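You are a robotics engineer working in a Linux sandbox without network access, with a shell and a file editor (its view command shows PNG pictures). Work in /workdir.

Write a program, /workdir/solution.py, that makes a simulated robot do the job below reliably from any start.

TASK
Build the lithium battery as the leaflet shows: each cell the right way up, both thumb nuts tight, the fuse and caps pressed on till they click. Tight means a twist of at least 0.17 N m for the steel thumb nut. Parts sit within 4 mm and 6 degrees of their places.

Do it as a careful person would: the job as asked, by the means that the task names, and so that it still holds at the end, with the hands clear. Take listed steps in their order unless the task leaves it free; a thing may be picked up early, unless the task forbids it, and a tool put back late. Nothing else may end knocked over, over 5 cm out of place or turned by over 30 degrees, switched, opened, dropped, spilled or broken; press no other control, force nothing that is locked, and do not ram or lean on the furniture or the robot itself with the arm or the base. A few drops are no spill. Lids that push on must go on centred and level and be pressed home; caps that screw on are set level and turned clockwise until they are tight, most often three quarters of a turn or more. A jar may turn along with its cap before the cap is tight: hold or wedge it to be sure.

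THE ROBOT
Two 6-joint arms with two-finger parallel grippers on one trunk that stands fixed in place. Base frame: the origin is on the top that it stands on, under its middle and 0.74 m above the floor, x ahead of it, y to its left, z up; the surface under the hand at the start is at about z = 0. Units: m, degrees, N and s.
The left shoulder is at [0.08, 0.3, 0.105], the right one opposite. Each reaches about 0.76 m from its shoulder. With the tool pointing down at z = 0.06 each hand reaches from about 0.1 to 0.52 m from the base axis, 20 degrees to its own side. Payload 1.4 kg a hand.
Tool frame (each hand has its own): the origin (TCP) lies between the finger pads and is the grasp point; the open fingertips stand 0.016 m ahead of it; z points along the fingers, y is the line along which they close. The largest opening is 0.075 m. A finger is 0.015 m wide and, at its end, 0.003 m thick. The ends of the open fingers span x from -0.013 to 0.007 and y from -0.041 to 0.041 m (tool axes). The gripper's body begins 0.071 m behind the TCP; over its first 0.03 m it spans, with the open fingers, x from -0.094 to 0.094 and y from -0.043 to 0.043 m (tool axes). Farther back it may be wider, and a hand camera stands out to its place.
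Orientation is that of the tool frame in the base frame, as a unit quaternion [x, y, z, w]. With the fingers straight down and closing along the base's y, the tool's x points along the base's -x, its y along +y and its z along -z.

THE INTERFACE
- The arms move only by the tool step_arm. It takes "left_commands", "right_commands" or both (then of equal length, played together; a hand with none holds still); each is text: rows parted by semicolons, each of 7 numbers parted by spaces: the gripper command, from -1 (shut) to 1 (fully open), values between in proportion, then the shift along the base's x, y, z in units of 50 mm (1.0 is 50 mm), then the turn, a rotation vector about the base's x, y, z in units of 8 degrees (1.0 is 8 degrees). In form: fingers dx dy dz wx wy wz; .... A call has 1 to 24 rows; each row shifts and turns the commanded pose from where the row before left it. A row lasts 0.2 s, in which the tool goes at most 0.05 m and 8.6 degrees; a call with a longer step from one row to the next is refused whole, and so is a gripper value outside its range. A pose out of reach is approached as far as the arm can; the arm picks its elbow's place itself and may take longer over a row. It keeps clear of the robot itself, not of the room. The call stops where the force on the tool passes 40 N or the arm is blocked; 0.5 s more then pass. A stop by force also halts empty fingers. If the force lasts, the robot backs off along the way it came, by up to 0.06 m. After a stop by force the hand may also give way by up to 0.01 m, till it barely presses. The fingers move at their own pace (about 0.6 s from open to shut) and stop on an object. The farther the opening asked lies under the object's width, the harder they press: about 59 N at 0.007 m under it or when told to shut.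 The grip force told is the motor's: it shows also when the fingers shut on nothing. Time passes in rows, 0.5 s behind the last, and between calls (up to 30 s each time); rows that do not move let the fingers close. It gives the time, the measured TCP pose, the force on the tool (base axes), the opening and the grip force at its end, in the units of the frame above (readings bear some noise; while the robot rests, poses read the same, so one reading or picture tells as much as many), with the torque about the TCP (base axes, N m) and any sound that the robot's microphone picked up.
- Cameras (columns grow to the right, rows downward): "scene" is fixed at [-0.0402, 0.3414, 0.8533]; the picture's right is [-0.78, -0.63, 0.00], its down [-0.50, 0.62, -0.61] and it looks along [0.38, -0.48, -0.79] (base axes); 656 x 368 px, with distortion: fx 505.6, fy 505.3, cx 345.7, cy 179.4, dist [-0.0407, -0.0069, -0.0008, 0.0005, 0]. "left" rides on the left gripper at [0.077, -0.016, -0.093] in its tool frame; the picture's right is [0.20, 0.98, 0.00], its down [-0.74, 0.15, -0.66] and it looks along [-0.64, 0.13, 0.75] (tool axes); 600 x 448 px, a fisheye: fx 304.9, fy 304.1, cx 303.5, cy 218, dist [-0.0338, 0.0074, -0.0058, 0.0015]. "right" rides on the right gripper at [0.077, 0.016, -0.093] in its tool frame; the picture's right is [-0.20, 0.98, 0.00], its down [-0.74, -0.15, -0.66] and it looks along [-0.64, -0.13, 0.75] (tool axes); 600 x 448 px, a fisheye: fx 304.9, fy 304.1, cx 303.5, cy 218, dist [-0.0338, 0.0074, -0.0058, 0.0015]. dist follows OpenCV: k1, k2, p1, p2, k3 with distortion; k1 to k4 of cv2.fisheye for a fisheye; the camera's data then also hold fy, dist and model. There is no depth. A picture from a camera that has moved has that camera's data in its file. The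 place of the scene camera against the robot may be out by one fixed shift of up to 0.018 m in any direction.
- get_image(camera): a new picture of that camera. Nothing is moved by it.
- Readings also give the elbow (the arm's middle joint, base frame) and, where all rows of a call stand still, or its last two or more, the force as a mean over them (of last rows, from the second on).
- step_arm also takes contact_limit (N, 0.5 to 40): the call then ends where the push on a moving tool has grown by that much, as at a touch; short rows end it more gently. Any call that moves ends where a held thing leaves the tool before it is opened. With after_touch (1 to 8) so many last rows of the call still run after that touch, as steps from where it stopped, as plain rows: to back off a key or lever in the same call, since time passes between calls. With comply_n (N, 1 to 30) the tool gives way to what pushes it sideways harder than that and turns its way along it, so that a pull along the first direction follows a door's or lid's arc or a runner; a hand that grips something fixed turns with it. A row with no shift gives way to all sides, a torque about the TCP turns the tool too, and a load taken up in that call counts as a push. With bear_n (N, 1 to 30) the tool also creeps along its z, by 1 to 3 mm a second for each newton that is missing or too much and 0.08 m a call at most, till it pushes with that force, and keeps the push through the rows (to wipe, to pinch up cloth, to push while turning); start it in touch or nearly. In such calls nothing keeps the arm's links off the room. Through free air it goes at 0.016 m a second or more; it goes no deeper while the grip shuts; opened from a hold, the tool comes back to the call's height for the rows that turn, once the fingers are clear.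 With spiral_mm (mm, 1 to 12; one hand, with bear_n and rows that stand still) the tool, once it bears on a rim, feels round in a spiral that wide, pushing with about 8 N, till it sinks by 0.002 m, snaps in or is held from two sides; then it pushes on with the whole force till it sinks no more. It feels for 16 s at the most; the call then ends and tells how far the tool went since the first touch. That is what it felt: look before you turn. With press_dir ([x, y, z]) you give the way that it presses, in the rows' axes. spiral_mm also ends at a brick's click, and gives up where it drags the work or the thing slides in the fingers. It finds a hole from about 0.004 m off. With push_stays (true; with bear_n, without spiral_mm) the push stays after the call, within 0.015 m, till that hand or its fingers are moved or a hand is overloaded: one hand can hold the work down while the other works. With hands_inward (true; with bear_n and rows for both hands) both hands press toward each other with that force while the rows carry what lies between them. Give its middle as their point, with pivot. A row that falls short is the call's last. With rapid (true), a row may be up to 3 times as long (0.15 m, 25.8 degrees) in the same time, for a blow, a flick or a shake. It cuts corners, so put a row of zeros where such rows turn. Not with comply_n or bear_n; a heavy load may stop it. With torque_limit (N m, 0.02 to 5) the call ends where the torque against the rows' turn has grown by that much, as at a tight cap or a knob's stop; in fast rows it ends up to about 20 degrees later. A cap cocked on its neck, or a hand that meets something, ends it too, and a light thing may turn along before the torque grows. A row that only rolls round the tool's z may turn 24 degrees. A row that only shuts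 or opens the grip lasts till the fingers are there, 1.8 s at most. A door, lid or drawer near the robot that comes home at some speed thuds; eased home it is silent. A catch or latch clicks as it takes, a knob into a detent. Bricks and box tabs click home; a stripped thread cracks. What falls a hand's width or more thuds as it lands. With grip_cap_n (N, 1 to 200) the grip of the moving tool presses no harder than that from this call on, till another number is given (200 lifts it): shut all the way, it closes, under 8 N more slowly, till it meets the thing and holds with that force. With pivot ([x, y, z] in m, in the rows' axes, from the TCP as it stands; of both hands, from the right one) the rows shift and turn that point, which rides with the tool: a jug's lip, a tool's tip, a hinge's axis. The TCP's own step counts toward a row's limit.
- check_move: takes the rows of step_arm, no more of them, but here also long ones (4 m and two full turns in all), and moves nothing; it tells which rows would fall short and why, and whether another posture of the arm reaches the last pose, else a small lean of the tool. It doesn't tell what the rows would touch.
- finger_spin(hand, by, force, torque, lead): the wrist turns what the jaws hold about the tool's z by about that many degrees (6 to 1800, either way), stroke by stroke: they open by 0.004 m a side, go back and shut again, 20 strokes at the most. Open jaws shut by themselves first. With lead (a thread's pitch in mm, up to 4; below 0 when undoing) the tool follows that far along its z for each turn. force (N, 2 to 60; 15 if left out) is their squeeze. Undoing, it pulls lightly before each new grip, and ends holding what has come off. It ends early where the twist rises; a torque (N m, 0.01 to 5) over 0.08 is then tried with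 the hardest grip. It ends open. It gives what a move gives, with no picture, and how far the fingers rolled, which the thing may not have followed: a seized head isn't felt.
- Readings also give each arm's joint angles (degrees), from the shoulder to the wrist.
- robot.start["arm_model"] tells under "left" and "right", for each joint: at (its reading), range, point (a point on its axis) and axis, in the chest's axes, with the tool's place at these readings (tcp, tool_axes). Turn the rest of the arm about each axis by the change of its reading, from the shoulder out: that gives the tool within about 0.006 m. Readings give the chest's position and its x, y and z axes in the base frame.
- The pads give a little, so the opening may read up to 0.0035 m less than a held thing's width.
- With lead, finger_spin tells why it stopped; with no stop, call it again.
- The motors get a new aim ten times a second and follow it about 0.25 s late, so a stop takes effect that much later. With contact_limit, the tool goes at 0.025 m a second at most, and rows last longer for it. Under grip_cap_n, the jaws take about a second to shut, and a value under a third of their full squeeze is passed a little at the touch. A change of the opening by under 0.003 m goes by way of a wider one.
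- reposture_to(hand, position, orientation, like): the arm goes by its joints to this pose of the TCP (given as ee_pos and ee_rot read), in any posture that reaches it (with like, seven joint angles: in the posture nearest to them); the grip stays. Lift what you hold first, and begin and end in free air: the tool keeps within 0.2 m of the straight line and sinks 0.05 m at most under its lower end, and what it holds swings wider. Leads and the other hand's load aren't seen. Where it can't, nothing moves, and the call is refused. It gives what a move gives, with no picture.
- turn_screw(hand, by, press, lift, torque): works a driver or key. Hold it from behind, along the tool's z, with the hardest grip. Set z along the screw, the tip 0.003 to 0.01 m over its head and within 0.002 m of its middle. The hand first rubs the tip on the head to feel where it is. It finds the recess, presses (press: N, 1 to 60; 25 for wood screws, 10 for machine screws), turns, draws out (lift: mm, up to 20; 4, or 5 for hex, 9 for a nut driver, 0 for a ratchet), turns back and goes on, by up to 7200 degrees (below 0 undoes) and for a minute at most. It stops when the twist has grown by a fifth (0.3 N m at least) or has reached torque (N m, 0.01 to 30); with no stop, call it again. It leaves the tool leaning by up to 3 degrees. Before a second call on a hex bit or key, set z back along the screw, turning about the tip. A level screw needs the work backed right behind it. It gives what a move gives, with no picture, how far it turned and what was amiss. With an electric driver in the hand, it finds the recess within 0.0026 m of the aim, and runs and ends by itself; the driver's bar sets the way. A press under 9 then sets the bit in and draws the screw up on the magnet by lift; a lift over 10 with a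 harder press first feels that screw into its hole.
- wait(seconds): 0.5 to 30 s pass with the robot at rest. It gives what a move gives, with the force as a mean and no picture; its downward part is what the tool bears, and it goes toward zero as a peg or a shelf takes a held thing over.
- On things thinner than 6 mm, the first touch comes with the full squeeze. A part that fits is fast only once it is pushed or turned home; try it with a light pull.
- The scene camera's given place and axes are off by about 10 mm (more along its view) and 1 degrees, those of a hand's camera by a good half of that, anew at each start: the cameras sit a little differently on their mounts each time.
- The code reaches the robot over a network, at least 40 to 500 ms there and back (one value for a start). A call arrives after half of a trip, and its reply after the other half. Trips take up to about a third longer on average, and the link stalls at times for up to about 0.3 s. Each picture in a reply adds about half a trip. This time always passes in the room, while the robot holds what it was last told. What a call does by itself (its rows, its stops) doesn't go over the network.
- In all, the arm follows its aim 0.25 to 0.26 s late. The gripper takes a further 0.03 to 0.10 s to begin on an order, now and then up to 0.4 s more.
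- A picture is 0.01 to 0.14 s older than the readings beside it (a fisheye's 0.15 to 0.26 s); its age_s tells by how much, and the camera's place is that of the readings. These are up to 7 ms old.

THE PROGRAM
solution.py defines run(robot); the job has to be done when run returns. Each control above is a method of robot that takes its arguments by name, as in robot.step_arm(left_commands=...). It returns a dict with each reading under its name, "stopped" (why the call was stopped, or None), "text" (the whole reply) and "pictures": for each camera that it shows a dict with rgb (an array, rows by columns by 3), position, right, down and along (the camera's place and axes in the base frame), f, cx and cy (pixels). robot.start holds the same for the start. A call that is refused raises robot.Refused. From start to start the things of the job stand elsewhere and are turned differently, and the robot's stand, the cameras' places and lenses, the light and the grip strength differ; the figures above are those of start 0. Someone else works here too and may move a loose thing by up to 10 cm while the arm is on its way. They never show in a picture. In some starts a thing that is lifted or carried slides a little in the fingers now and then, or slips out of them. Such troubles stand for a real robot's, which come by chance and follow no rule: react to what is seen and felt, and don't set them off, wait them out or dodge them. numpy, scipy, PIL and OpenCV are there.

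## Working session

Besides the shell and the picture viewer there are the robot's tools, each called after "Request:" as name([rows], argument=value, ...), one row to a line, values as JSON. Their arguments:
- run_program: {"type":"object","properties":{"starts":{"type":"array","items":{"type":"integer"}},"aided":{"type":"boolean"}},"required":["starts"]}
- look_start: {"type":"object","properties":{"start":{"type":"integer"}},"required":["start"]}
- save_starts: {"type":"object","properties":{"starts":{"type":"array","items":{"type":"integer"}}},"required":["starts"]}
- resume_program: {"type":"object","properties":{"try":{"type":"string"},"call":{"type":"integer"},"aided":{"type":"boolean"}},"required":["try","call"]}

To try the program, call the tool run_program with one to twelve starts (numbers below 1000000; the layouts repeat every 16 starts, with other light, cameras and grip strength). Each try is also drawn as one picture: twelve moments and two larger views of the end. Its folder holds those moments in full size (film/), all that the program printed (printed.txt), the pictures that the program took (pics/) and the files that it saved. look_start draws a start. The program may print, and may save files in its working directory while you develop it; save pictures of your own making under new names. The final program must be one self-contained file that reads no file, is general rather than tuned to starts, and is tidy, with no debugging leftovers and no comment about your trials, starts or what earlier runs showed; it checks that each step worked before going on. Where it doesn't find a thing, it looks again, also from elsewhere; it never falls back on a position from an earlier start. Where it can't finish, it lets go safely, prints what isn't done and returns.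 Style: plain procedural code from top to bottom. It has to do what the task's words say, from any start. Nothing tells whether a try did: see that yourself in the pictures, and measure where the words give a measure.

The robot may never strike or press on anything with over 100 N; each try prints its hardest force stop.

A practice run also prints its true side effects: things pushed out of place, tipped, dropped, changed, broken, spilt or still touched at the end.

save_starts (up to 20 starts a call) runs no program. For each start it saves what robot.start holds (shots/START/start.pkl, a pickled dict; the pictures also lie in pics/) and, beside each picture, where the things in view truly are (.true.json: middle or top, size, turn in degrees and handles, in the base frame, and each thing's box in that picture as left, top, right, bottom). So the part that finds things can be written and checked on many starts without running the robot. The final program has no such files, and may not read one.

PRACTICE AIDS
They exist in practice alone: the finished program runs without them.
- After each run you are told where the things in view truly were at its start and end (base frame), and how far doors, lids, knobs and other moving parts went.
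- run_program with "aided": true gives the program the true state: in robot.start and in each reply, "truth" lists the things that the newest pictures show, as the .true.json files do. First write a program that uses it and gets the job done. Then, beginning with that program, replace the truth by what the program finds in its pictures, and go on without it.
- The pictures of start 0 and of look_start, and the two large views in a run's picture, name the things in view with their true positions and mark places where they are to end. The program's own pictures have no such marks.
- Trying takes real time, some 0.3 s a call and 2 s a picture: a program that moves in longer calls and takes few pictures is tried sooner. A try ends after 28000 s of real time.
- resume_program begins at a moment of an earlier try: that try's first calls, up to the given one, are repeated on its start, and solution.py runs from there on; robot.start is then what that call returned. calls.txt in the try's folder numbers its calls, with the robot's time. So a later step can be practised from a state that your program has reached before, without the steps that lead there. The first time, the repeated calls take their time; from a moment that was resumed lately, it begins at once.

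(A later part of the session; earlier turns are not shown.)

Request:
run_program(starts=[0,1])

```text
start 0: the program ran to its end; ended at 182 s after 70 calls; force stops 0; side effects: none; picture: runs/012_start0/film.png
truly, at the start (base frame, m): 
truly, at the end (base frame, m): 
True 19 [np.float64(0.65), np.float64(0.93), np.float64(0.67), np.float64(0.61), np.float64(0.57), np.float64(0.52), np.float64(0.52), np.float64(0.51), np.float64(0.5), np.float64(0.49), np.float64(0.46), np.float64(0.67), np.float64(0.65), np.float64(0.6), np.float64(0.71), np.float64(0.69), np.float64(0.66), np.float64(0.62), np.float64(0.58)]
# surveyed call 27 pic 12 t 93 cpu 21
[ 0.8 -0.4 -0.2 -1.   1.3  1.8  0.8 -0.1] [ 0.3  0.5  1.1 -0.3 -0.1 -0.1]
[ 0.2 -0.4 -0.4 -1.6 -0.8 -0.3  0.6 -0. ] [-0.7  1.1  2.1 -0.9 -0.3 -0.3]
[0.93, 0.35, 0.21, 0.42]
[1.25, 0.63, 0.69, 0.5]
[0.52, 0.25, 0.57, 0.57]
[1.06, 0.41, 0.71, 0.91]
[1.36, 1.13, 0.77, 0.74]
[1.04, 0.87, 0.29, 0.62]
[1.18, 0.6, 0.39, 0.35]
[0.75, 1.02, 0.52, 0.42]

start 1: the program ran to its end; ended at 276 s after 97 calls; force stops 0; side effects: none; picture: runs/012_start1/film.png
truly, at the start (base frame, m): 
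truly, at the end (base frame, m): 
True 19 [np.float64(0.54), np.float64(0.92), np.float64(0.58), np.float64(0.53), np.float64(0.48), np.float64(0.44), np.float64(0.42), np.float64(0.42), np.float64(0.42), np.float64(0.4), np.float64(0.37), np.float64(0.51), np.float64(0.5), np.float64(0.5), np.float64(0.54), np.float64(0.54), np.float64(0.49), np.float64(0.49), np.float64(0.37)]
# surveyed call 54 pic 24 t 198 cpu 43
[ 1.   0.4  0.6  2.6 -1.6 -2.6  0.1  0. ] [-1.6 -5.6 -3.2 -0.1  0.2 -0.3]
[-0.3 -1.   0.3  0.3 -2.   0.5  0.7  0. ] [-4.3  3.1 -0.1 -0.9  0.2  0.1]
[1.17, 0.87, 1.29, 0.41]
[0.34, 1.58, 0.88, 0.35]
[0.58, 0.75, 0.34, 0.43]
[0.53, 0.41, 0.46, 0.19]
[0.98, 0.54, 0.89, 0.73]
[1.73, 0.82, 0.68, 0.55]
[0.94, 0.21, 0.48, 0.67]
[0.46, 0.79, 0.43, 0.53]
```

```bash
cd /workdir; wc -l src/*.py dev/*.py; cat src/1_geometry.py src/2_shapes.py
```

```text
  118 src/1_geometry.py
  189 src/2_shapes.py
  204 src/3_vision.py
   64 src/4_calib.py
  112 src/5_find.py
  107 src/6_motion.py
  166 src/7_plan.py
   84 src/8_survey.py
   83 dev/base.py
   47 dev/e1.py
   21 dev/e2.py
   16 dev/e3.py
   17 dev/e4.py
   22 dev/e5.py
   13 dev/e6.py
  175 dev/fit0.py
   35 dev/hook.py
   37 dev/kin.py
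   31 dev/lib.py
   10 dev/mk.py
   15 dev/sheet.py
    8 dev/t1.py
   27 dev/t10.py
   12 dev/t2.py
   18 dev/t3.py
   18 dev/t4.py
   13 dev/t5.py
   16 dev/t6.py
   10 dev/t7.py
   18 dev/t8.py
   19 dev/t9.py
 1725 total
"""Builds the lithium battery of the leaflet.

Every part is found by fitting its shape to the edges in a hand camera's picture. The same fit
tells how a part sits in the fingers and where its seat is, so that each part is steered in by
sight and then checked. Lengths are in mm and angles in radians; a pose is a 4 x 4 matrix.
"""
import itertools

import cv2
import numpy as np
from numpy.linalg import inv, norm
from scipy.optimize import least_squares
from scipy.spatial import ConvexHull
from scipy.spatial.transform import Rotation

DEG = np.pi / 180


# ---------------------------------------------------------------- poses

def twist(values):
    """The pose with the shift values[:3] and the rotation vector values[3:]."""
    pose = np.eye(4)
    pose[:3, :3] = cv2.Rodrigues(np.array(values[3:], float))[0]
    pose[:3, 3] = values[:3]
    return pose


def untwist(pose):
    axis = (pose - pose.T)[[2, 0, 1], [1, 2, 0]]
    return np.concatenate([pose[:3, 3], axis * np.arctan2(norm(axis), pose.trace() - 2) / (norm(axis) + 1e-15)])


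def at(x=0.0, y=0.0, z=0.0, yaw=0.0):
    return twist([x, y, z, 0, 0, yaw])


def turn(x=0.0, y=0.0, z=0.0):
    return twist([0, 0, 0, x, y, z])


def carry(pose, points):
    return np.asarray(points, float) @ pose[:3, :3].T + pose[:3, 3]


def yaw_of(pose):
    return np.arctan2(pose[1, 0], pose[0, 0])


def apart(first, second):
    """The level distance between two poses."""
    return norm(first[:2, 3] - second[:2, 3])


# ---------------------------------------------------------------- arms

SIDE = {'left': 1, 'right': -1}
UPPER_ARM, FOREARM, WRIST, HAND, CRANK, FOREARM_BEND = 264.0, 252.2, 74.0, 166.3, 44.0, 13.76 * DEG
LOWEST = np.array([-148, -88, 20, -88, -88, -118]) * DEG
HIGHEST = np.array([148, 118, 175, 88, 88, 118]) * DEG
DOWN = turn(y=np.pi)
OPEN = 75.0
GIVEN_MOUNT = {'right': twist([77.5, 16.1, -93.5, -29.51 * DEG, -36.21 * DEG, 96.79 * DEG])}
GIVEN_MOUNT['left'] = np.diag([1, -1, 1, 1]) @ GIVEN_MOUNT['right'] @ np.diag([-1, 1, 1, 1])

# For each arm: its calibration, its last command and reading, and what it holds.
ARMS = {}


def foot(arm):
    return np.array([60.0, 300.0 * SIDE[arm], 105.0])


def forward(arm, joints):
    """The tool's pose at six joint angles."""
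    pose = at(*foot(arm), joints[0]) @ twist([20, 0, 0, 0, joints[1], 0])
    pose = pose @ twist([0, 0, UPPER_ARM, 0, joints[2] - FOREARM_BEND, 0])
    pose = pose @ twist([0, 0, FOREARM, 0, joints[3] + FOREARM_BEND, 0])
    return pose @ twist([0, 0, WRIST, joints[4], 0, 0]) @ turn(z=joints[5]) @ at(CRANK, 0, HAND)


def inverse(arm, pose):
    """The joint angles for a tool pose; out of reach, those of the stretched arm."""
    wrist = carry(pose, [-CRANK, 0, -HAND]) - foot(arm)
    swing = np.arctan2(wrist[1], wrist[0])
    axes = turn(z=-swing)[:3, :3] @ pose[:3, :3]
    pitch = np.arctan2(axes[0, 2], axes[2, 2]) % (2 * np.pi)
    out = np.hypot(wrist[0], wrist[1]) - 20 - WRIST * np.sin(pitch)
    up = wrist[2] - WRIST * np.cos(pitch)
    elbow = np.arccos(np.clip((out ** 2 + up ** 2 - UPPER_ARM ** 2 - FOREARM ** 2) / (2 * UPPER_ARM * FOREARM), -1, 1))
    shoulder = np.arctan2(out, up) - np.arctan2(FOREARM * np.sin(elbow), UPPER_ARM + FOREARM * np.cos(elbow))
    elbow += FOREARM_BEND
    return np.array([swing, shoulder, elbow, pitch - shoulder - elbow,
                     -np.arcsin(np.clip(axes[1, 2], -1, 1)), np.arctan2(axes[1, 0], axes[1, 1])])


def joint_errors(errors, joints):
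    """True minus read joint angles: a fixed offset each, and the sag under the arm's weight."""
    wrist = 0.14 * np.sin(joints[1:4].sum())
    elbow = wrist + 0.48 * np.sin(joints[1] + joints[2] - FOREARM_BEND)
    shoulder = elbow + 0.79 * np.sin(joints[1])
    return errors[:6] + [0, errors[6] * shoulder, errors[7] * elbow, 0, 0, 0]


def tool_at(arm, joints):
    """Where the tool truly is when the joints read so."""
    return forward(arm, joints + joint_errors(ARMS[arm]['errors'], joints))


def joints_for(arm, pose):
    """What the joints read when the tool truly has this pose."""
    joints = inverse(arm, pose)
    return joints - joint_errors(ARMS[arm]['errors'], joints)


def leeway(joints):
    return min((joints - LOWEST).min(), (HIGHEST - joints).min())


# ---------------------------------------------------------------- shapes
# A part is a list of upright prisms (round?, x, y, width, depth, bottom, top, colour); a prism
# without colour is a hole. X runs from the battery's plus end to its minus end and Y from its
# marked side to its back.

def block(x, y, width, depth, bottom, top, colour=None):
    return False, x, y, width, depth, bottom, top, colour


def disc(x, y, radius, bottom, top, colour=None):
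    return True, x, y, 2 * radius, 2 * radius, bottom, top, colour


def cell(upper, lower):
    return [disc(0, 0, 16, 61, 69.5, upper), disc(0, 0, 16, 9, 61, 'teal'), disc(0, 0, 16, 0.5, 9, lower),
            disc(0, 0, 7, 69.5, 70, 'steel')]


def terminal(colour):
    return [block(0, 0, 22, 62, 0, 2, 'orange'), disc(0, -12, 7, 2, 25, colour), disc(0, -12, 4, 25, 38, 'steel')]


COLOURS = ('unseen', 'black', 'bench', 'grey', 'teal', 'green', 'red', 'orange', 'yellow', 'steel')
COLUMNS, ROWS, RODS = (-54, -18, 18, 54), (-22, 22), (-86, 86)
SHAPES = {
    'holder': [block(0, 0, 194.1, 94.7, 0, 26, 'black')] + [disc(x, 0, 3, 26, 113, 'steel') for x in RODS]
              + [disc(x, y, 16.55, 6, 26) for x in COLUMNS for y in ROWS],
    'plus cell': cell('red', 'black'),
    'minus cell': cell('black', 'red'),
    'frame': [block(0, 0, 195.3, 95.5, 0, 9, 'orange'), block(0, 0, 60, 64, 0, 9), block(-54, 0, 24, 64, 0, 9),
              block(54, 0, 24, 64, 0, 9)] + [disc(x, 0, 4, 0, 9) for x in RODS],
    'red link': terminal('red'),
    'black link': terminal('black'),
    'wide link': [block(0, 0, 58, 62, 0, 2, 'orange'), block(0, 0, 40, 26, 2, 4, 'green'),
                  block(0, 0, 27, 15, 4, 17, 'black')],
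    'cover': [block(0, 0, 195.5, 95.5, 0, 15, 'grey'), block(0, 24, 52, 12, 15, 31, 'grey'),
              block(0, -20, 28, 23, 15, 23, 'black'), block(0, -20, 23, 18, 15, 23)]
             + [disc(x, -12, 9.5, 0, 15) for x in (-54, 54)] + [disc(x, 0, 4, 0, 15) for x in RODS],
    'nut': [disc(0, 0, 11.8, 5, 17, 'steel'), disc(0, 0, 3.6, 0, 17)],
    'fuse': [block(0, 0, 22, 17, 0, 26, 'yellow'), block(0, 0, 19, 13, 26, 26.2, 'grey')],
    'red cap': [disc(0, 0, 10, 0, 17, 'red')],
    'black cap': [disc(0, 0, 10, 0, 17, 'black')],
}
# The turn about its upright axis after which a part looks the same; 0 for a round part.
PERIOD = dict.fromkeys(SHAPES, 0.0)
PERIOD.update(dict.fromkeys(['holder', 'frame', 'wide link', 'fuse'], np.pi))
PERIOD.update(dict.fromkeys(['red link', 'black link', 'cover'], 2 * np.pi))
# A finger's sections along the tool's z: (z, least x, greatest x, thickness).
FINGER = ((16, -6.5, 7.3, 2.6), (-13, -26.6, 8.5, 6.8), (-48, -50.5, 9.5, 20.3), (-71, -66, 10, 26))
PALM, CAMERA, WRIST_BODY = block(-42, 0, 104, 128, -105, -60), block(45, 0, 98, 86, -120, -71), block(-44, 0, 90, 90, -230, -105)


def line(start, end, step=3.5):
    """Samples along an edge: rows of a point and the edge's direction."""
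    start, span = np.array(start, float), np.subtract(end, start)
    count = max(2, round(norm(span) / step))
    shares = 0.03 + 0.94 * (np.arange(count) + 0.5) / count
    return np.hstack([start + shares[:, None] * span, np.tile(span / norm(span), (count, 1))])


def corners(prism, z):
    is_round, x, y, width, depth = prism[:5]
    if is_round:
        angles = np.arange(16) * np.pi / 8
        return np.c_[x + width / 2 * np.cos(angles), y + width / 2 * np.sin(angles), np.full(16, z)]
    return np.array([[x + i * width / 2, y + j * depth / 2, z] for i, j in ((-1, -1), (1, -1), (1, 1), (-1, 1))])


def outline(prism, z):
    is_round, x, y, width, depth = prism[:5]
    if is_round:
        angles = np.linspace(0, 2 * np.pi, int(12 + width / 2), endpoint=False)
        cos, sin = np.cos(angles), np.sin(angles)
        return np.c_[x + width / 2 * cos, y + width / 2 * sin, z + 0 * cos, -sin, cos, 0 * cos]
    points = corners(prism, z)
    return np.vstack([line(points[i - 1], points[i], 1.8 + width / 80) for i in range(4)])


def level_edges(shape):
    return np.vstack([outline(prism, z) for prism in shape for z in prism[5 + (not prism[7]):7]
                      if not (prism[7] == 'steel' and prism[3] <= 8)])


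def upright_edges(shape, eye):
    """The corners of the blocks and the contours of the discs, as seen from the eye."""
    edges = []
    for prism in shape:
        is_round, x, y, width, _, bottom, top, colour = prism
        if not colour or top - bottom < 5:
            continue
        feet = corners(prism, 0)
        if is_round:
            aside = np.arccos(min(1.0, width / 2 / np.hypot(eye[0] - x, eye[1] - y)))
            angles = np.arctan2(eye[1] - y, eye[0] - x) + np.array([-aside, aside])
            feet = np.c_[x + width / 2 * np.cos(angles), y + width / 2 * np.sin(angles), [0, 0]]
        edges += [line(point + [0, 0, bottom + 1], point + [0, 0, top - 1]) for point in feet]
    return np.vstack(edges)


def finger_edges():
    edges = []
    for side, (near, far) in itertools.product((-1, 1), zip(FINGER[:2], FINGER[1:3])):
        edges.append(line(*[(high, side * (OPEN / 2 + thick), z) for z, _, high, thick in (near, far)], 2.5))
        edges.append(line(*[(low, side * OPEN / 2, z) for z, low, _, _ in (near, far)], 2.5))
        if near is FINGER[0]:
            edges.append(line((near[1], side * OPEN / 2, near[0]), (near[2], side * OPEN / 2, near[0]), 1.5))
    return np.vstack(edges)


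def level_grid(xs, ys, z):
    return np.stack(np.broadcast_arrays(xs[:, None], ys[None, :], z), axis=-1)


def gap(prism, points):
    """How far the points lie outside the prism's outline, seen from above."""
    offsets = np.abs(points[..., :2] - prism[1:3])
    if prism[0]:
        return norm(offsets, axis=-1) - prism[3] / 2
    return (offsets - np.divide(prism[3:5], 2)).max(axis=-1)


def on_top(shape, prism, points):
    """Which points lie on the bare top of one of a shape's prisms."""
    return np.all([gap(prism, points) < -0.5]
                  + [gap(other, points) > 0.5 for other in shape if other is not prism and other[5] <= prism[6] <= other[6]
                     and (not other[7] or other[6] > prism[6])], axis=0)


def skin(shape):
    """Points on a shape's tops and sides, the same drawn in a little from the contours, and their colours."""
    points, inner, colours = [], [], []
    for prism in (prism for prism in shape if prism[7]):
        _, x, y, width, depth, bottom, top, colour = prism
        step = 2 + width / 100
        grid = level_grid(x + np.arange(1 - width / 2, width / 2, step), y + np.arange(1 - depth / 2, depth / 2, step), top)
        sides = [outline(prism, z)[:, :3] for z in np.linspace(bottom + 1, top - 1, int((top - bottom) / 3.5) + 1)]
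        points.append(np.vstack([grid[on_top(shape, prism, grid)]] + sides * (top - bottom > 3)))
        inner.append(points[-1] - (points[-1] - [x, y, 0]) * [3 / width, 3 / depth, 0])
        colours += [COLOURS.index(colour)] * len(points[-1])
    return np.vstack(points), np.vstack(inner), np.array(colours)


def faces(points):
    """The planes (normal, offset) that bound the points' convex hull."""
    return np.unique(ConvexHull(points).equations.round(5), axis=0)


def prism_faces(prism):
    return faces(np.vstack([corners(prism, prism[5]), corners(prism, prism[6])]))


def finger_faces(side, near, far):
    return faces([(x, side * y, z) for z, low, high, thick in (near, far) for x in (low, high) for y in (0, thick)])


EDGES = {kind: level_edges(shape) for kind, shape in SHAPES.items()}
SKINS = {kind: skin(shape) for kind, shape in SHAPES.items()}
SOLIDS = {kind: [prism_faces(prism) for prism in shape if prism[7]] for kind, shape in SHAPES.items()}
FINGER_SOLIDS = [(side, finger_faces(side, near, far)) for side in (-1, 1) for near, far in zip(FINGER, FINGER[1:])]
BODY_SOLIDS = [prism_faces(prism) for prism in (PALM, WRIST_BODY, CAMERA)]
FINGER_EDGES = finger_edges()


def solids_of(kind, pose):
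    back = inv(pose)
    return [planes @ back for planes in SOLIDS[kind]]


def hand_solids(tool, opening):
    """The fingers, the palm, the wrist and, last, the camera."""
    back = inv(tool)
    fingers = [planes @ at(y=-side * opening / 2) for side, planes in FINGER_SOLIDS]
    return [planes @ back for planes in fingers + BODY_SOLIDS]


def entry(planes, eye, points, grown=0.0):
    """The share of the way from the eye to each point at which a solid is met; inf for a miss."""
    height = planes[:, :3] @ eye + planes[:, 3] - grown
    slope = (points - eye) @ planes[:, :3].T
    share = -height / np.where(np.abs(slope) < 1e-9, 1e-9, slope)
    enters = np.where(slope < -1e-9, share, 0).max(axis=1)
    leaves = np.where(slope < -1e-9, np.inf, share).min(axis=1)
    return np.where(enters < leaves, enters, np.inf)


def hidden(solids, eye, points, grown):
    return np.any([entry(planes, eye, points, grown) < 1 for planes in solids] + [np.zeros(len(points))], axis=0)
```

```bash
cd /workdir; cat src/3_vision.py src/4_calib.py src/5_find.py
```

```text
# ---------------------------------------------------------------- pictures

# Hues as (log red / green, log blue / green) against the bench's wood, which evens out the light.
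HUES = (('bench', 0, 0), ('bench', 0.08, -0.15), ('bench', -0.08, 0.12), ('grey', -0.42, 0.78), ('grey', -0.28, 0.48),
        ('teal', -1.3, 0.62), ('teal', -2.2, 0.72), ('green', -1.2, -0.05), ('green', -2.1, -0.3),
        ('red', 0.8, 0.6), ('red', 1.3, 0.15), ('red', 2.1, 0.3), ('orange', 0.32, -0.22), ('orange', 0.7, -0.8),
        ('orange', 0.95, -1.8), ('yellow', -0.05, -0.8), ('yellow', 0.1, -1.9))
HUE_STEPS = np.arange(-3, 3, 0.04)
HUE_CHART = np.array([COLOURS.index(hue[0]) for hue in HUES], np.uint8)[
    np.argmin([np.hypot(HUE_STEPS[:, None] - red, HUE_STEPS - blue) for _, red, blue in HUES], axis=0)]
# How well a seen colour fits an expected one: sheen makes black look grey, and steel mirrors the bench.
ALSO_SEEN_AS = {('black', 'grey'): 0.45, ('grey', 'black'): 0.3, ('steel', 'grey'): 1, ('steel', 'black'): 0.4,
                ('steel', 'bench'): 0.45}
LIKENESS = np.array([[ALSO_SEEN_AS.get((wanted, seen), wanted == seen) for seen in COLOURS] for wanted in COLOURS], np.float32)
BENCH = (80, 560), (-640, 360)


def project(view, points):
    """The pixels at which points of the base frame are seen."""
    local = carry(inv(view['tool'] @ view['mount']), points)
    radius = np.hypot(local[..., 0], local[..., 1]) + 1e-9
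    angle = np.arctan2(radius, local[..., 2])
    bent = angle * np.polyval([*view['dist'][::-1], 1], np.minimum(angle, 1.3) ** 2)
    return local[..., :2] * (bent / radius)[..., None] * view['focal'] + view['centre']


def eye_of(view):
    return (view['tool'] @ view['mount'])[:3, 3]


def in_picture(view, pixels):
    size = view['light'].shape[1::-1]
    return np.all((pixels > 4) & (pixels < np.subtract(size, 5)), axis=-1) & (norm(pixels - view['centre'], axis=-1) < 298)


def in_sight(view, points, grown=1.0):
    """Which points lie in the picture and not behind the hand."""
    hand = hand_solids(view['tool'], view['opening'])[:-2]
    return in_picture(view, project(view, points)) & ~hidden(hand, eye_of(view), points, grown)


def sample(image, pixels, mode=cv2.INTER_LINEAR):
    return cv2.remap(image, np.atleast_2d(pixels[..., 0]).astype(np.float32),
                     np.atleast_2d(pixels[..., 1]).astype(np.float32), mode, borderMode=cv2.BORDER_REPLICATE)


def make_view(arm, picture, opening):
    given = np.eye(4)
    given[:3] = np.array([picture['right'], picture['down'], picture['along'], np.multiply(picture['position'], 1000)]).T
    joints = inverse(arm, given @ inv(GIVEN_MOUNT[arm]))
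    light = cv2.GaussianBlur((picture['rgb'].astype(np.float32) / 255 + 0.01) ** 2.2, (0, 0), 0.6)
    return {'arm': arm, 'joints': joints, 'tool': tool_at(arm, joints), 'mount': ARMS[arm]['mount'],
            'opening': opening, 'light': light, 'dist': picture['dist'],
            'focal': np.array([picture['f'], picture['fy']]), 'centre': np.array([picture['cx'], picture['cy']])}


def colours_of(view):
    """The picture as numbers of COLOURS."""
    if 'colours' not in view:
        points = level_grid(np.arange(*BENCH[0], 6), np.arange(*BENCH[1], 6), 0).reshape(-1, 3)
        seen = np.log(sample(view['light'], project(view, points[in_sight(view, points, 5)]))[0])
        warm = seen[(np.abs(seen[:, 0] - seen[:, 1] - 0.46) < 0.35) & (np.abs(seen[:, 2] - seen[:, 1] + 0.77) < 0.3)]
        if len(warm) > 100:
            ARMS[view['arm']]['wood'] = np.exp(np.median(warm, axis=0))
        logs = np.log(view['light'] / ARMS[view['arm']]['wood'] + [0.007, 0.01, 0.022])
        steps = np.clip((logs[..., ::2] - logs[..., 1:2] + 3) / 0.04, 0, len(HUE_STEPS) - 1).astype(int)
        colours = HUE_CHART[steps[..., 0], steps[..., 1]]
        dark = np.where(colours == COLOURS.index('grey'), logs[..., 1] < -0.9, logs.max(axis=2) < -2.3)
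        colours[dark] = COLOURS.index('black')
        view['colours'] = colours * open_pixels(view)
    return view['colours']


def open_pixels(view):
    """Which pixels show the room rather than the hand or the lens's rim."""
    height, width = view['light'].shape[:2]
    pixels = level_grid(np.arange(1.5, width, 4), np.arange(1.5, height, 4), 0)[..., :2].reshape(-1, 2)
    flat = cv2.fisheye.undistortPoints(((pixels - view['centre']) / view['focal'])[:, None], np.eye(3), np.array(view['dist']))
    points = carry(view['tool'] @ view['mount'], 200 * np.c_[flat[:, 0], np.ones(len(flat))])
    coarse = in_sight(view, points, 1.5).reshape(width // 4, height // 4).T
    return coarse.repeat(4, axis=0).repeat(4, axis=1)


def colours_at(view, points):
    return sample(colours_of(view), project(view, points), cv2.INTER_NEAREST)


# ---------------------------------------------------------------- fitting shapes to edges

def nearest_edges(view, pixels, normals, reach):
    """How far along its normal the likeliest edge lies from each pixel, and how clear it is (0 to 1)."""
    steps = np.arange(-reach - 1, reach + 1.01, 0.25)
    across = pixels[:, None] + steps[:, None] * normals[:, None]
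    along = normals[:, None, ::-1] * [-1, 1]
    profile = sum(sample(view['light'], across + k * along, cv2.INTER_CUBIC) for k in (-1, 0, 1)) / 3
    slope = norm(profile[:, 4:] - profile[:, :-4], axis=2)
    contrast = slope * 0.4 / np.sqrt(np.maximum(profile[:, 2:-2].mean(axis=2), 0) + 0.01)
    peaks = (slope[:, 1:-1] >= slope[:, :-2]) & (slope[:, 1:-1] > slope[:, 2:])
    merit = peaks * np.minimum(contrast, 0.05 + 0.2 * contrast)[:, 1:-1] * np.exp(-(steps[3:-3] / reach) ** 2)
    rows, best = np.arange(len(pixels)), merit.argmax(axis=1) + 1
    before, peak, after = (slope[rows, best + k] for k in (-1, 0, 1))
    offsets = steps[best + 2] + 0.25 * np.clip(0.5 * (before - after) / (before - 2 * peak + after - 1e-9), -1, 1)
    return offsets, np.clip(contrast[rows, best] / 0.03 - 0.25, 0, 1) * (merit.max(axis=1) > 0)


def visible_edges(view, kind, pose, others):
    if kind == 'fingers':
        return FINGER_EDGES
    eye = eye_of(view)
    local_eye = carry(inv(pose), eye)
    edges = np.vstack([EDGES[kind], upright_edges(SHAPES[kind], local_eye)])
    edges = edges[~hidden(SOLIDS[kind], local_eye, edges[:, :3], -0.4)]
    points = carry(pose, edges[:, :3])
    return edges[in_sight(view, points) & ~hidden(others, eye, points, 0.8)]


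def fit(view, kind, pose, spread, others=(), reaches=(7, 4, 2.5, 1.5), axes=None):
    """Moves a shape onto the picture's edges, by about the spread (along and about its own or the given axes).

    Returns the pose, the share of its visible edges that the picture shows, and their number.
    """
    axes = pose if axes is None else axes
    change, stiffness, within = np.zeros(6), 1 / np.square(spread), inv(axes) @ pose
    for reach in reaches:
        now = axes @ twist(change) @ within
        edges = visible_edges(view, kind, now, others)
        if len(edges) < 10:
            return pose, 0.0, 0
        pixels = project(view, carry(now, edges[:, :3]))
        tangents = project(view, carry(now, edges[:, :3] + 0.1 * edges[:, 3:])) - pixels
        normals = tangents[:, ::-1] * [1, -1] / (norm(tangents, axis=1)[:, None] + 1e-9)
        offsets, clear = nearest_edges(view, pixels, normals, reach)
        nudged = np.array([carry(axes @ twist(change + 1e-4 * unit) @ within, edges[:, :3]) for unit in np.eye(6)])
        slopes = ((project(view, nudged) - pixels) * normals).sum(axis=2) / 1e-4
        step = np.zeros(6)
        for width in np.array([1.0, 0.5, 0.3, 0.2, 0.2]) * reach:
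            weighted = slopes * clear / (1 + ((offsets - step @ slopes) / width) ** 2) ** 2 / 0.5 ** 2
            step = np.linalg.solve(weighted @ slopes.T + np.diag(stiffness), weighted @ offsets - stiffness * change)
        change += step
    support = np.mean(np.sqrt(clear) * np.exp(-((offsets - step @ slopes) / 0.8) ** 2))
    return axes @ twist(change) @ within, support, len(edges)


def colour_match(view, kind, pose, others=()):
    """How well the picture has the part's colours where it should (0 to 1), and how much of the part it shows."""
    points, inner, colours = (values[::1 + len(values) // 500] for values in SKINS[kind])
    facing = ~hidden(SOLIDS[kind], carry(inv(pose), eye_of(view)), points, -0.4)
    points, colours = carry(pose, inner[facing]), colours[facing]
    seen = colours_at(view, points)[0]
    shown = (seen > 0) & ~hidden(others, eye_of(view), points, 0)
    if shown.sum() < 10:
        return 0.0, 0.0
    counts = np.bincount(colours[shown])
    matches = np.bincount(colours[shown], LIKENESS[colours, seen][shown]) / np.maximum(counts, 1)
    return np.exp(np.average(np.log(0.1 + 0.9 * matches), weights=np.sqrt(counts))), shown.mean()


# ---------------------------------------------------------------- finding parts

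def evidence(views, prism, xs, ys):
    """Maps from -1 to 1: that a place lies on the prism's top, and that it lies beside the prism."""
    likeness = LIKENESS[COLOURS.index(prism[7])]
    on, beside, count = np.zeros((3, len(xs), len(ys)), np.float32)
    for view in views:
        top, bottom = (colours_at(view, level_grid(xs, ys, z)) for z in (prism[6], prism[5]))
        weight = (top > 0) / (1 + np.hypot(xs[:, None] - eye_of(view)[0], ys - eye_of(view)[1]) / 150) ** 2
        on += weight * (2 * likeness[top] - 1)
        beside += weight * np.where((likeness[top] == 1) & (likeness[bottom] == 1), -1, 1)
        count += weight
    return on / (count + 0.01), beside / (count + 0.01)


def guesses(views, kind, area, count):
    """The likeliest poses of a part that stands on the bench, by the colours of its tops."""
    shape = SHAPES[kind]
    size = np.hypot(*shape[0][3:5]) / 2 + 6
    step = 1.2 + size / 30
    edge = int(size / step)
    xs, ys = (np.arange(low - size, high + size, step) for low, high in area)
    offsets = step * np.arange(-edge, edge + 1)
    yaws = np.arange(0, PERIOD[kind] + 1e-6, 2.5 * step / size)
    scores, total = np.zeros((len(yaws), len(xs), len(ys)), np.float32), 0
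    for prism in shape:
        if not prism[7] or prism[3] < size / 2 - 7 or not on_top(shape, prism, level_grid(offsets, offsets, 0)).any():
            continue
        on, beside = evidence(views, prism, xs, ys)
        total += prism[3]
        for score, yaw in zip(scores, yaws):
            local = carry(turn(z=-yaw), level_grid(offsets, offsets, 0))
            top, outside = on_top(shape, prism, local), gap(prism, local)
            ring = (outside > 1) & (outside < 3 + 2 * step)
            for hole in (other for other in shape if not other[7] and other[5] == 0):
                ring |= (gap(hole, local) < -1) & (outside < 0)
            score += prism[3] * (cv2.filter2D(on, -1, top / max(top.sum(), 1)) + cv2.filter2D(beside, -1, ring / ring.sum()))
    best = scores.max(axis=0)[edge:-edge, edge:-edge] / total
    peaks = np.argwhere((best >= cv2.dilate(best, np.ones((7, 7)))) & (best > 0.7))
    return [at(xs[i], ys[j], 0, yaws[scores[:, i, j].argmax()])
            for i, j in peaks[np.argsort(-best[tuple(peaks.T)])][:count] + edge]


def around(pose, radius):
    return [(centre - radius, centre + radius) for centre in pose[:2, 3]]


# ---------------------------------------------------------------- calibration

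LANDMARKS = ('holder', 'frame', 'cover')
ERROR_SPREAD = np.array([1.5, 1.5, 2, 2.5, 2.5, 2.5, 0.7, 0.7]) * DEG
MOUNT_SPREAD = np.array([5, 5, 5, 0.4 * DEG, 0.4 * DEG, 0.4 * DEG])
LOOSE = np.array([20, 20, 20, 4 * DEG, 4 * DEG, 10 * DEG])


def fit_mount(view):
    """Where the camera sits on the hand, from the open fingers' outline; None if that isn't seen."""
    camera, given = view['tool'] @ view['mount'], GIVEN_MOUNT[view['arm']]
    starts = [camera @ inv(given) @ at(*shift) for shift in itertools.product((-9, -3, 3, 9), repeat=3)]
    tool, support, _ = max((fit(view, 'fingers', start, MOUNT_SPREAD) for start in starts), key=lambda found: found[1])
    tool, support, _ = fit(view, 'fingers', camera @ inv(given) @ at(*(given @ inv(camera) @ tool)[:3, 3]), MOUNT_SPREAD, (), (4, 2, 1.5))
    return inv(tool) @ camera if support > 0.58 else None


def sight_landmarks(view, earlier):
    """The poses of the big parts as the camera sees them, whatever the errors of the arm."""
    sightings = {}
    for kind in LANDMARKS:
        known = [other['tool'] @ other['mount'] @ other['sightings'][kind] for other in earlier if kind in other['sightings']]
        area = around(known[-1], 60) if known else BENCH
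        starts = [pose @ at(yaw=yaw) for pose in guesses([view], kind, area, 3) for yaw in (0, np.pi)[:1 + (kind == 'cover')]]
        fits = [fit(view, kind, start, LOOSE, (), (14, 10, 7, 4, 2.5, 1.5)) for start in starts]
        pose, support, count = max(fits, key=lambda found: found[1], default=(None, 0, 0))
        if support > 0.55 and count > 0.4 * len(EDGES[kind]) and colour_match(view, kind, pose)[0] > 0.6:
            sightings[kind] = inv(view['tool'] @ view['mount']) @ pose
    return sightings


def like(pose, model, period):
    """Of the poses in which a part looks the same, the one that is turned most like the model."""
    off = yaw_of(inv(pose) @ model)
    return pose @ at(yaw=period * round(off / period) if period else off)


def calibrate(views):
    """Fits the joints' errors and the cameras' mounts so that all views agree on the big parts."""
    marks = {}
    for view in views:
        for kind, seen in view['sightings'].items():
            pose = view['tool'] @ view['mount'] @ seen
            marks.setdefault(kind, [pose[0, 3], pose[1, 3], yaw_of(pose)])

    def misfits(values):
        for arm, own in zip(SIDE, values[:28].reshape(2, 14)):
            ARMS[arm].update(errors=own[:8] * ERROR_SPREAD, mount=GIVEN_MOUNT[arm] @ twist(own[8:] * MOUNT_SPREAD))
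        places = dict(zip(marks, np.reshape(list(marks.values()), (-1, 3)) + values[28:].reshape(-1, 3) * [1, 1, DEG]))
        rows = []
        for view in views:
            view.update(tool=tool_at(view['arm'], view['joints']), mount=ARMS[view['arm']]['mount'])
            if view['fitted mount'] is not None:
                rows.append(untwist(view['mount'] @ inv(view['fitted mount'])) / [0.5, 0.5, 0.5, 0.01, 0.01, 0.01])
            for kind, seen in view['sightings'].items():
                x, y, yaw = places[kind]
                pose = like(view['tool'] @ view['mount'] @ seen, at(x, y, 0, yaw), PERIOD[kind])
                rows.append(untwist(at(yaw=-yaw) @ at(-x, -y) @ pose) / [1, 1, 1, 0.006, 0.006, 0.005])
        rows = np.ravel(rows)
        return np.concatenate([values[:28], rows / (1 + (rows / 3) ** 2) ** 0.25])

    return misfits(least_squares(misfits, np.zeros(28 + 3 * len(marks)), max_nfev=8).x)


# ---------------------------------------------------------------- the parts on the bench

# Every part that has been found: its kind, its pose, and the seat it has been put into, if any.
PARTS = []
NEEDED = {'holder': 1, 'cover': 1, 'frame': 1, 'plus cell': 4, 'minus cell': 4, 'wide link': 1, 'red link': 1,
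          'black link': 1, 'fuse': 1, 'red cap': 1, 'nut': 2, 'black cap': 1}
STANDING = np.array([8, 8, 1, 0.4 * DEG, 0.4 * DEG, 8 * DEG])
SURE = 0.25


def solids_but(*left_out):
    return [planes for part in PARTS if not any(part is other for other in left_out)
            for planes in solids_of(part['kind'], part['pose'])]


def overlaps(kind, pose, parts):
    points = carry(pose, SKINS[kind][0])
    return any((gap(SHAPES[part['kind']][0], carry(inv(part['pose']), points)) < -3).any() for part in parts)


def judge(views, kind, pose, others):
    """Fits a guess in the views that show it best. Returns the pose and how sure it is (0 to 1)."""
    worth = [colour_match(view, kind, pose, others)[1] ** 2 / norm(eye_of(view) - pose[:3, 3]) ** 2 for view in views]
    results = []
    for index in np.argsort(worth)[:-4:-1]:
        fitted, support, _ = fit(views[index], kind, pose, STANDING, others, (6, 4, 2.5, 1.5))
        match, shown = colour_match(views[index], kind, fitted, others)
        if shown > 0.35:
            results.append((fitted, support * match, worth[index]))
    if not results:
        return pose, 0.0
    return (max(results, key=lambda result: result[1] * result[2])[0],
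            np.average([result[1] for result in results], weights=[result[2] for result in results]))


def candidates(views, kind, area, count, known):
    """Poses of parts of this kind other than the known ones, the surest first."""
    others = [planes for part in known for planes in solids_of(part['kind'], part['pose'])]
    found = []
    for guess in guesses(views, kind, area, count):
        if not overlaps(kind, guess, known):
            turned = [guess, guess @ at(yaw=np.pi)][:1 + (PERIOD[kind] > np.pi)]
            found.append(max((judge(views, kind, pose, others) for pose in turned), key=lambda result: result[1]))
    return sorted(found, key=lambda result: -result[1])


def find_parts(views, kinds, area):
    """Adds to PARTS the parts of these kinds that are still missing."""
    def missing(kind):
        return NEEDED[kind] - sum(part['kind'] == kind for part in PARTS)

    found = [(sure, kind, pose) for kind in kinds if missing(kind)
             for pose, sure in candidates(views, kind, area, NEEDED[kind] + 6, PARTS)]
    for sure, kind, pose in sorted(found, key=lambda entry: -entry[0]):
        if sure > SURE and missing(kind) and not overlaps(kind, pose, PARTS):
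            PARTS.append({'kind': kind, 'pose': pose, 'seat': None, 'sure': sure})


def part_of(kind):
    return next(part for part in PARTS if part['kind'] == kind)


def marks_shown(views, pose):
    """Above zero where the holder's red plus marks are seen as this pose expects them, below where they lack."""
    marks = carry(pose, [[[x + dx, -47.5, 13 + dz] for dx in (-3, 0, 3) for dz in (-3, 0, 3)] for x in COLUMNS[::2]])
    votes = 0
    for view in views:
        towards = eye_of(view) - marks.mean(axis=(0, 1))
        facing = -towards @ pose[:3, 1] / norm(towards)
        for mark, seen in zip(marks, colours_at(view, marks)):
            if facing > 0.3 and seen.all() and not hidden(solids_but(part_of('holder')), eye_of(view), mark, 2).any():
                votes += facing * (1 if (seen == COLOURS.index('red')).sum() > 1 else -1)
    return votes


# ---------------------------------------------------------------- the room

# The wall on the right, the leaflet ahead and the wiring board on the left, as solids.
ROOM = {}
LEAFLET_LEAN, BOARD_HEIGHT = 0.3, 95


def first_run(covered):
    """For each row, the index at which a long covered stretch begins; NaN where there is none."""
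    runs = np.lib.stride_tricks.sliding_window_view(covered, 12, axis=1).all(axis=2)
    return np.where(runs.any(axis=1), runs.argmax(axis=1), np.nan)


def map_room(views):
    """Finds where the bare bench ends around the holder. Returns the area in which parts can lie."""
    x, y = part_of('holder')['pose'][:2, 3]
    xs, ys = np.arange(200, 700, 4), y + np.arange(-560, 561, 4)
    grid = level_grid(xs, ys, 0)
    seen = np.array([colours_at(view, grid) for view in views])
    covered = (seen > 0).any(axis=0) & ~(seen == COLOURS.index('bench')).any(axis=0)
    for part in PARTS:
        covered &= gap(SHAPES[part['kind']][0], carry(inv(part['pose']), grid)) > 3
    middle, near = len(ys) // 2, xs < 480
    wall = y - 4 * np.nanpercentile(first_run(covered[near, middle::-1]), 60)
    board = y + 4 * np.nanmedian(np.append(first_run(covered[near, middle:]), 140))
    feet = 480 + 4 * first_run(covered[~near].T)
    usual = np.nanmedian(feet[np.abs(ys - y) < 150])
    on = (np.abs(feet - usual) < 20) & (ys > wall + 20) & (ys < board - 20)
    line_of_foot = np.polyfit(ys[on], feet[on], 1)
    ends = np.percentile(ys[on], [1, 99]) + [-5, 5]
    ROOM['leaflet'] = faces([(np.polyval(line_of_foot, end) + dx, end, z) for end in ends
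                             for dx, z in ((0, 0), (200, 0), (300 * LEAFLET_LEAN, 300))])
    ROOM['wall'] = np.array([[0, 1, 0, -wall]])
    ROOM['board'] = np.array([[0, -1, 0, board], [0, 0, 1, -BOARD_HEIGHT]])
    return (60, usual + 40), (wall, board)
```

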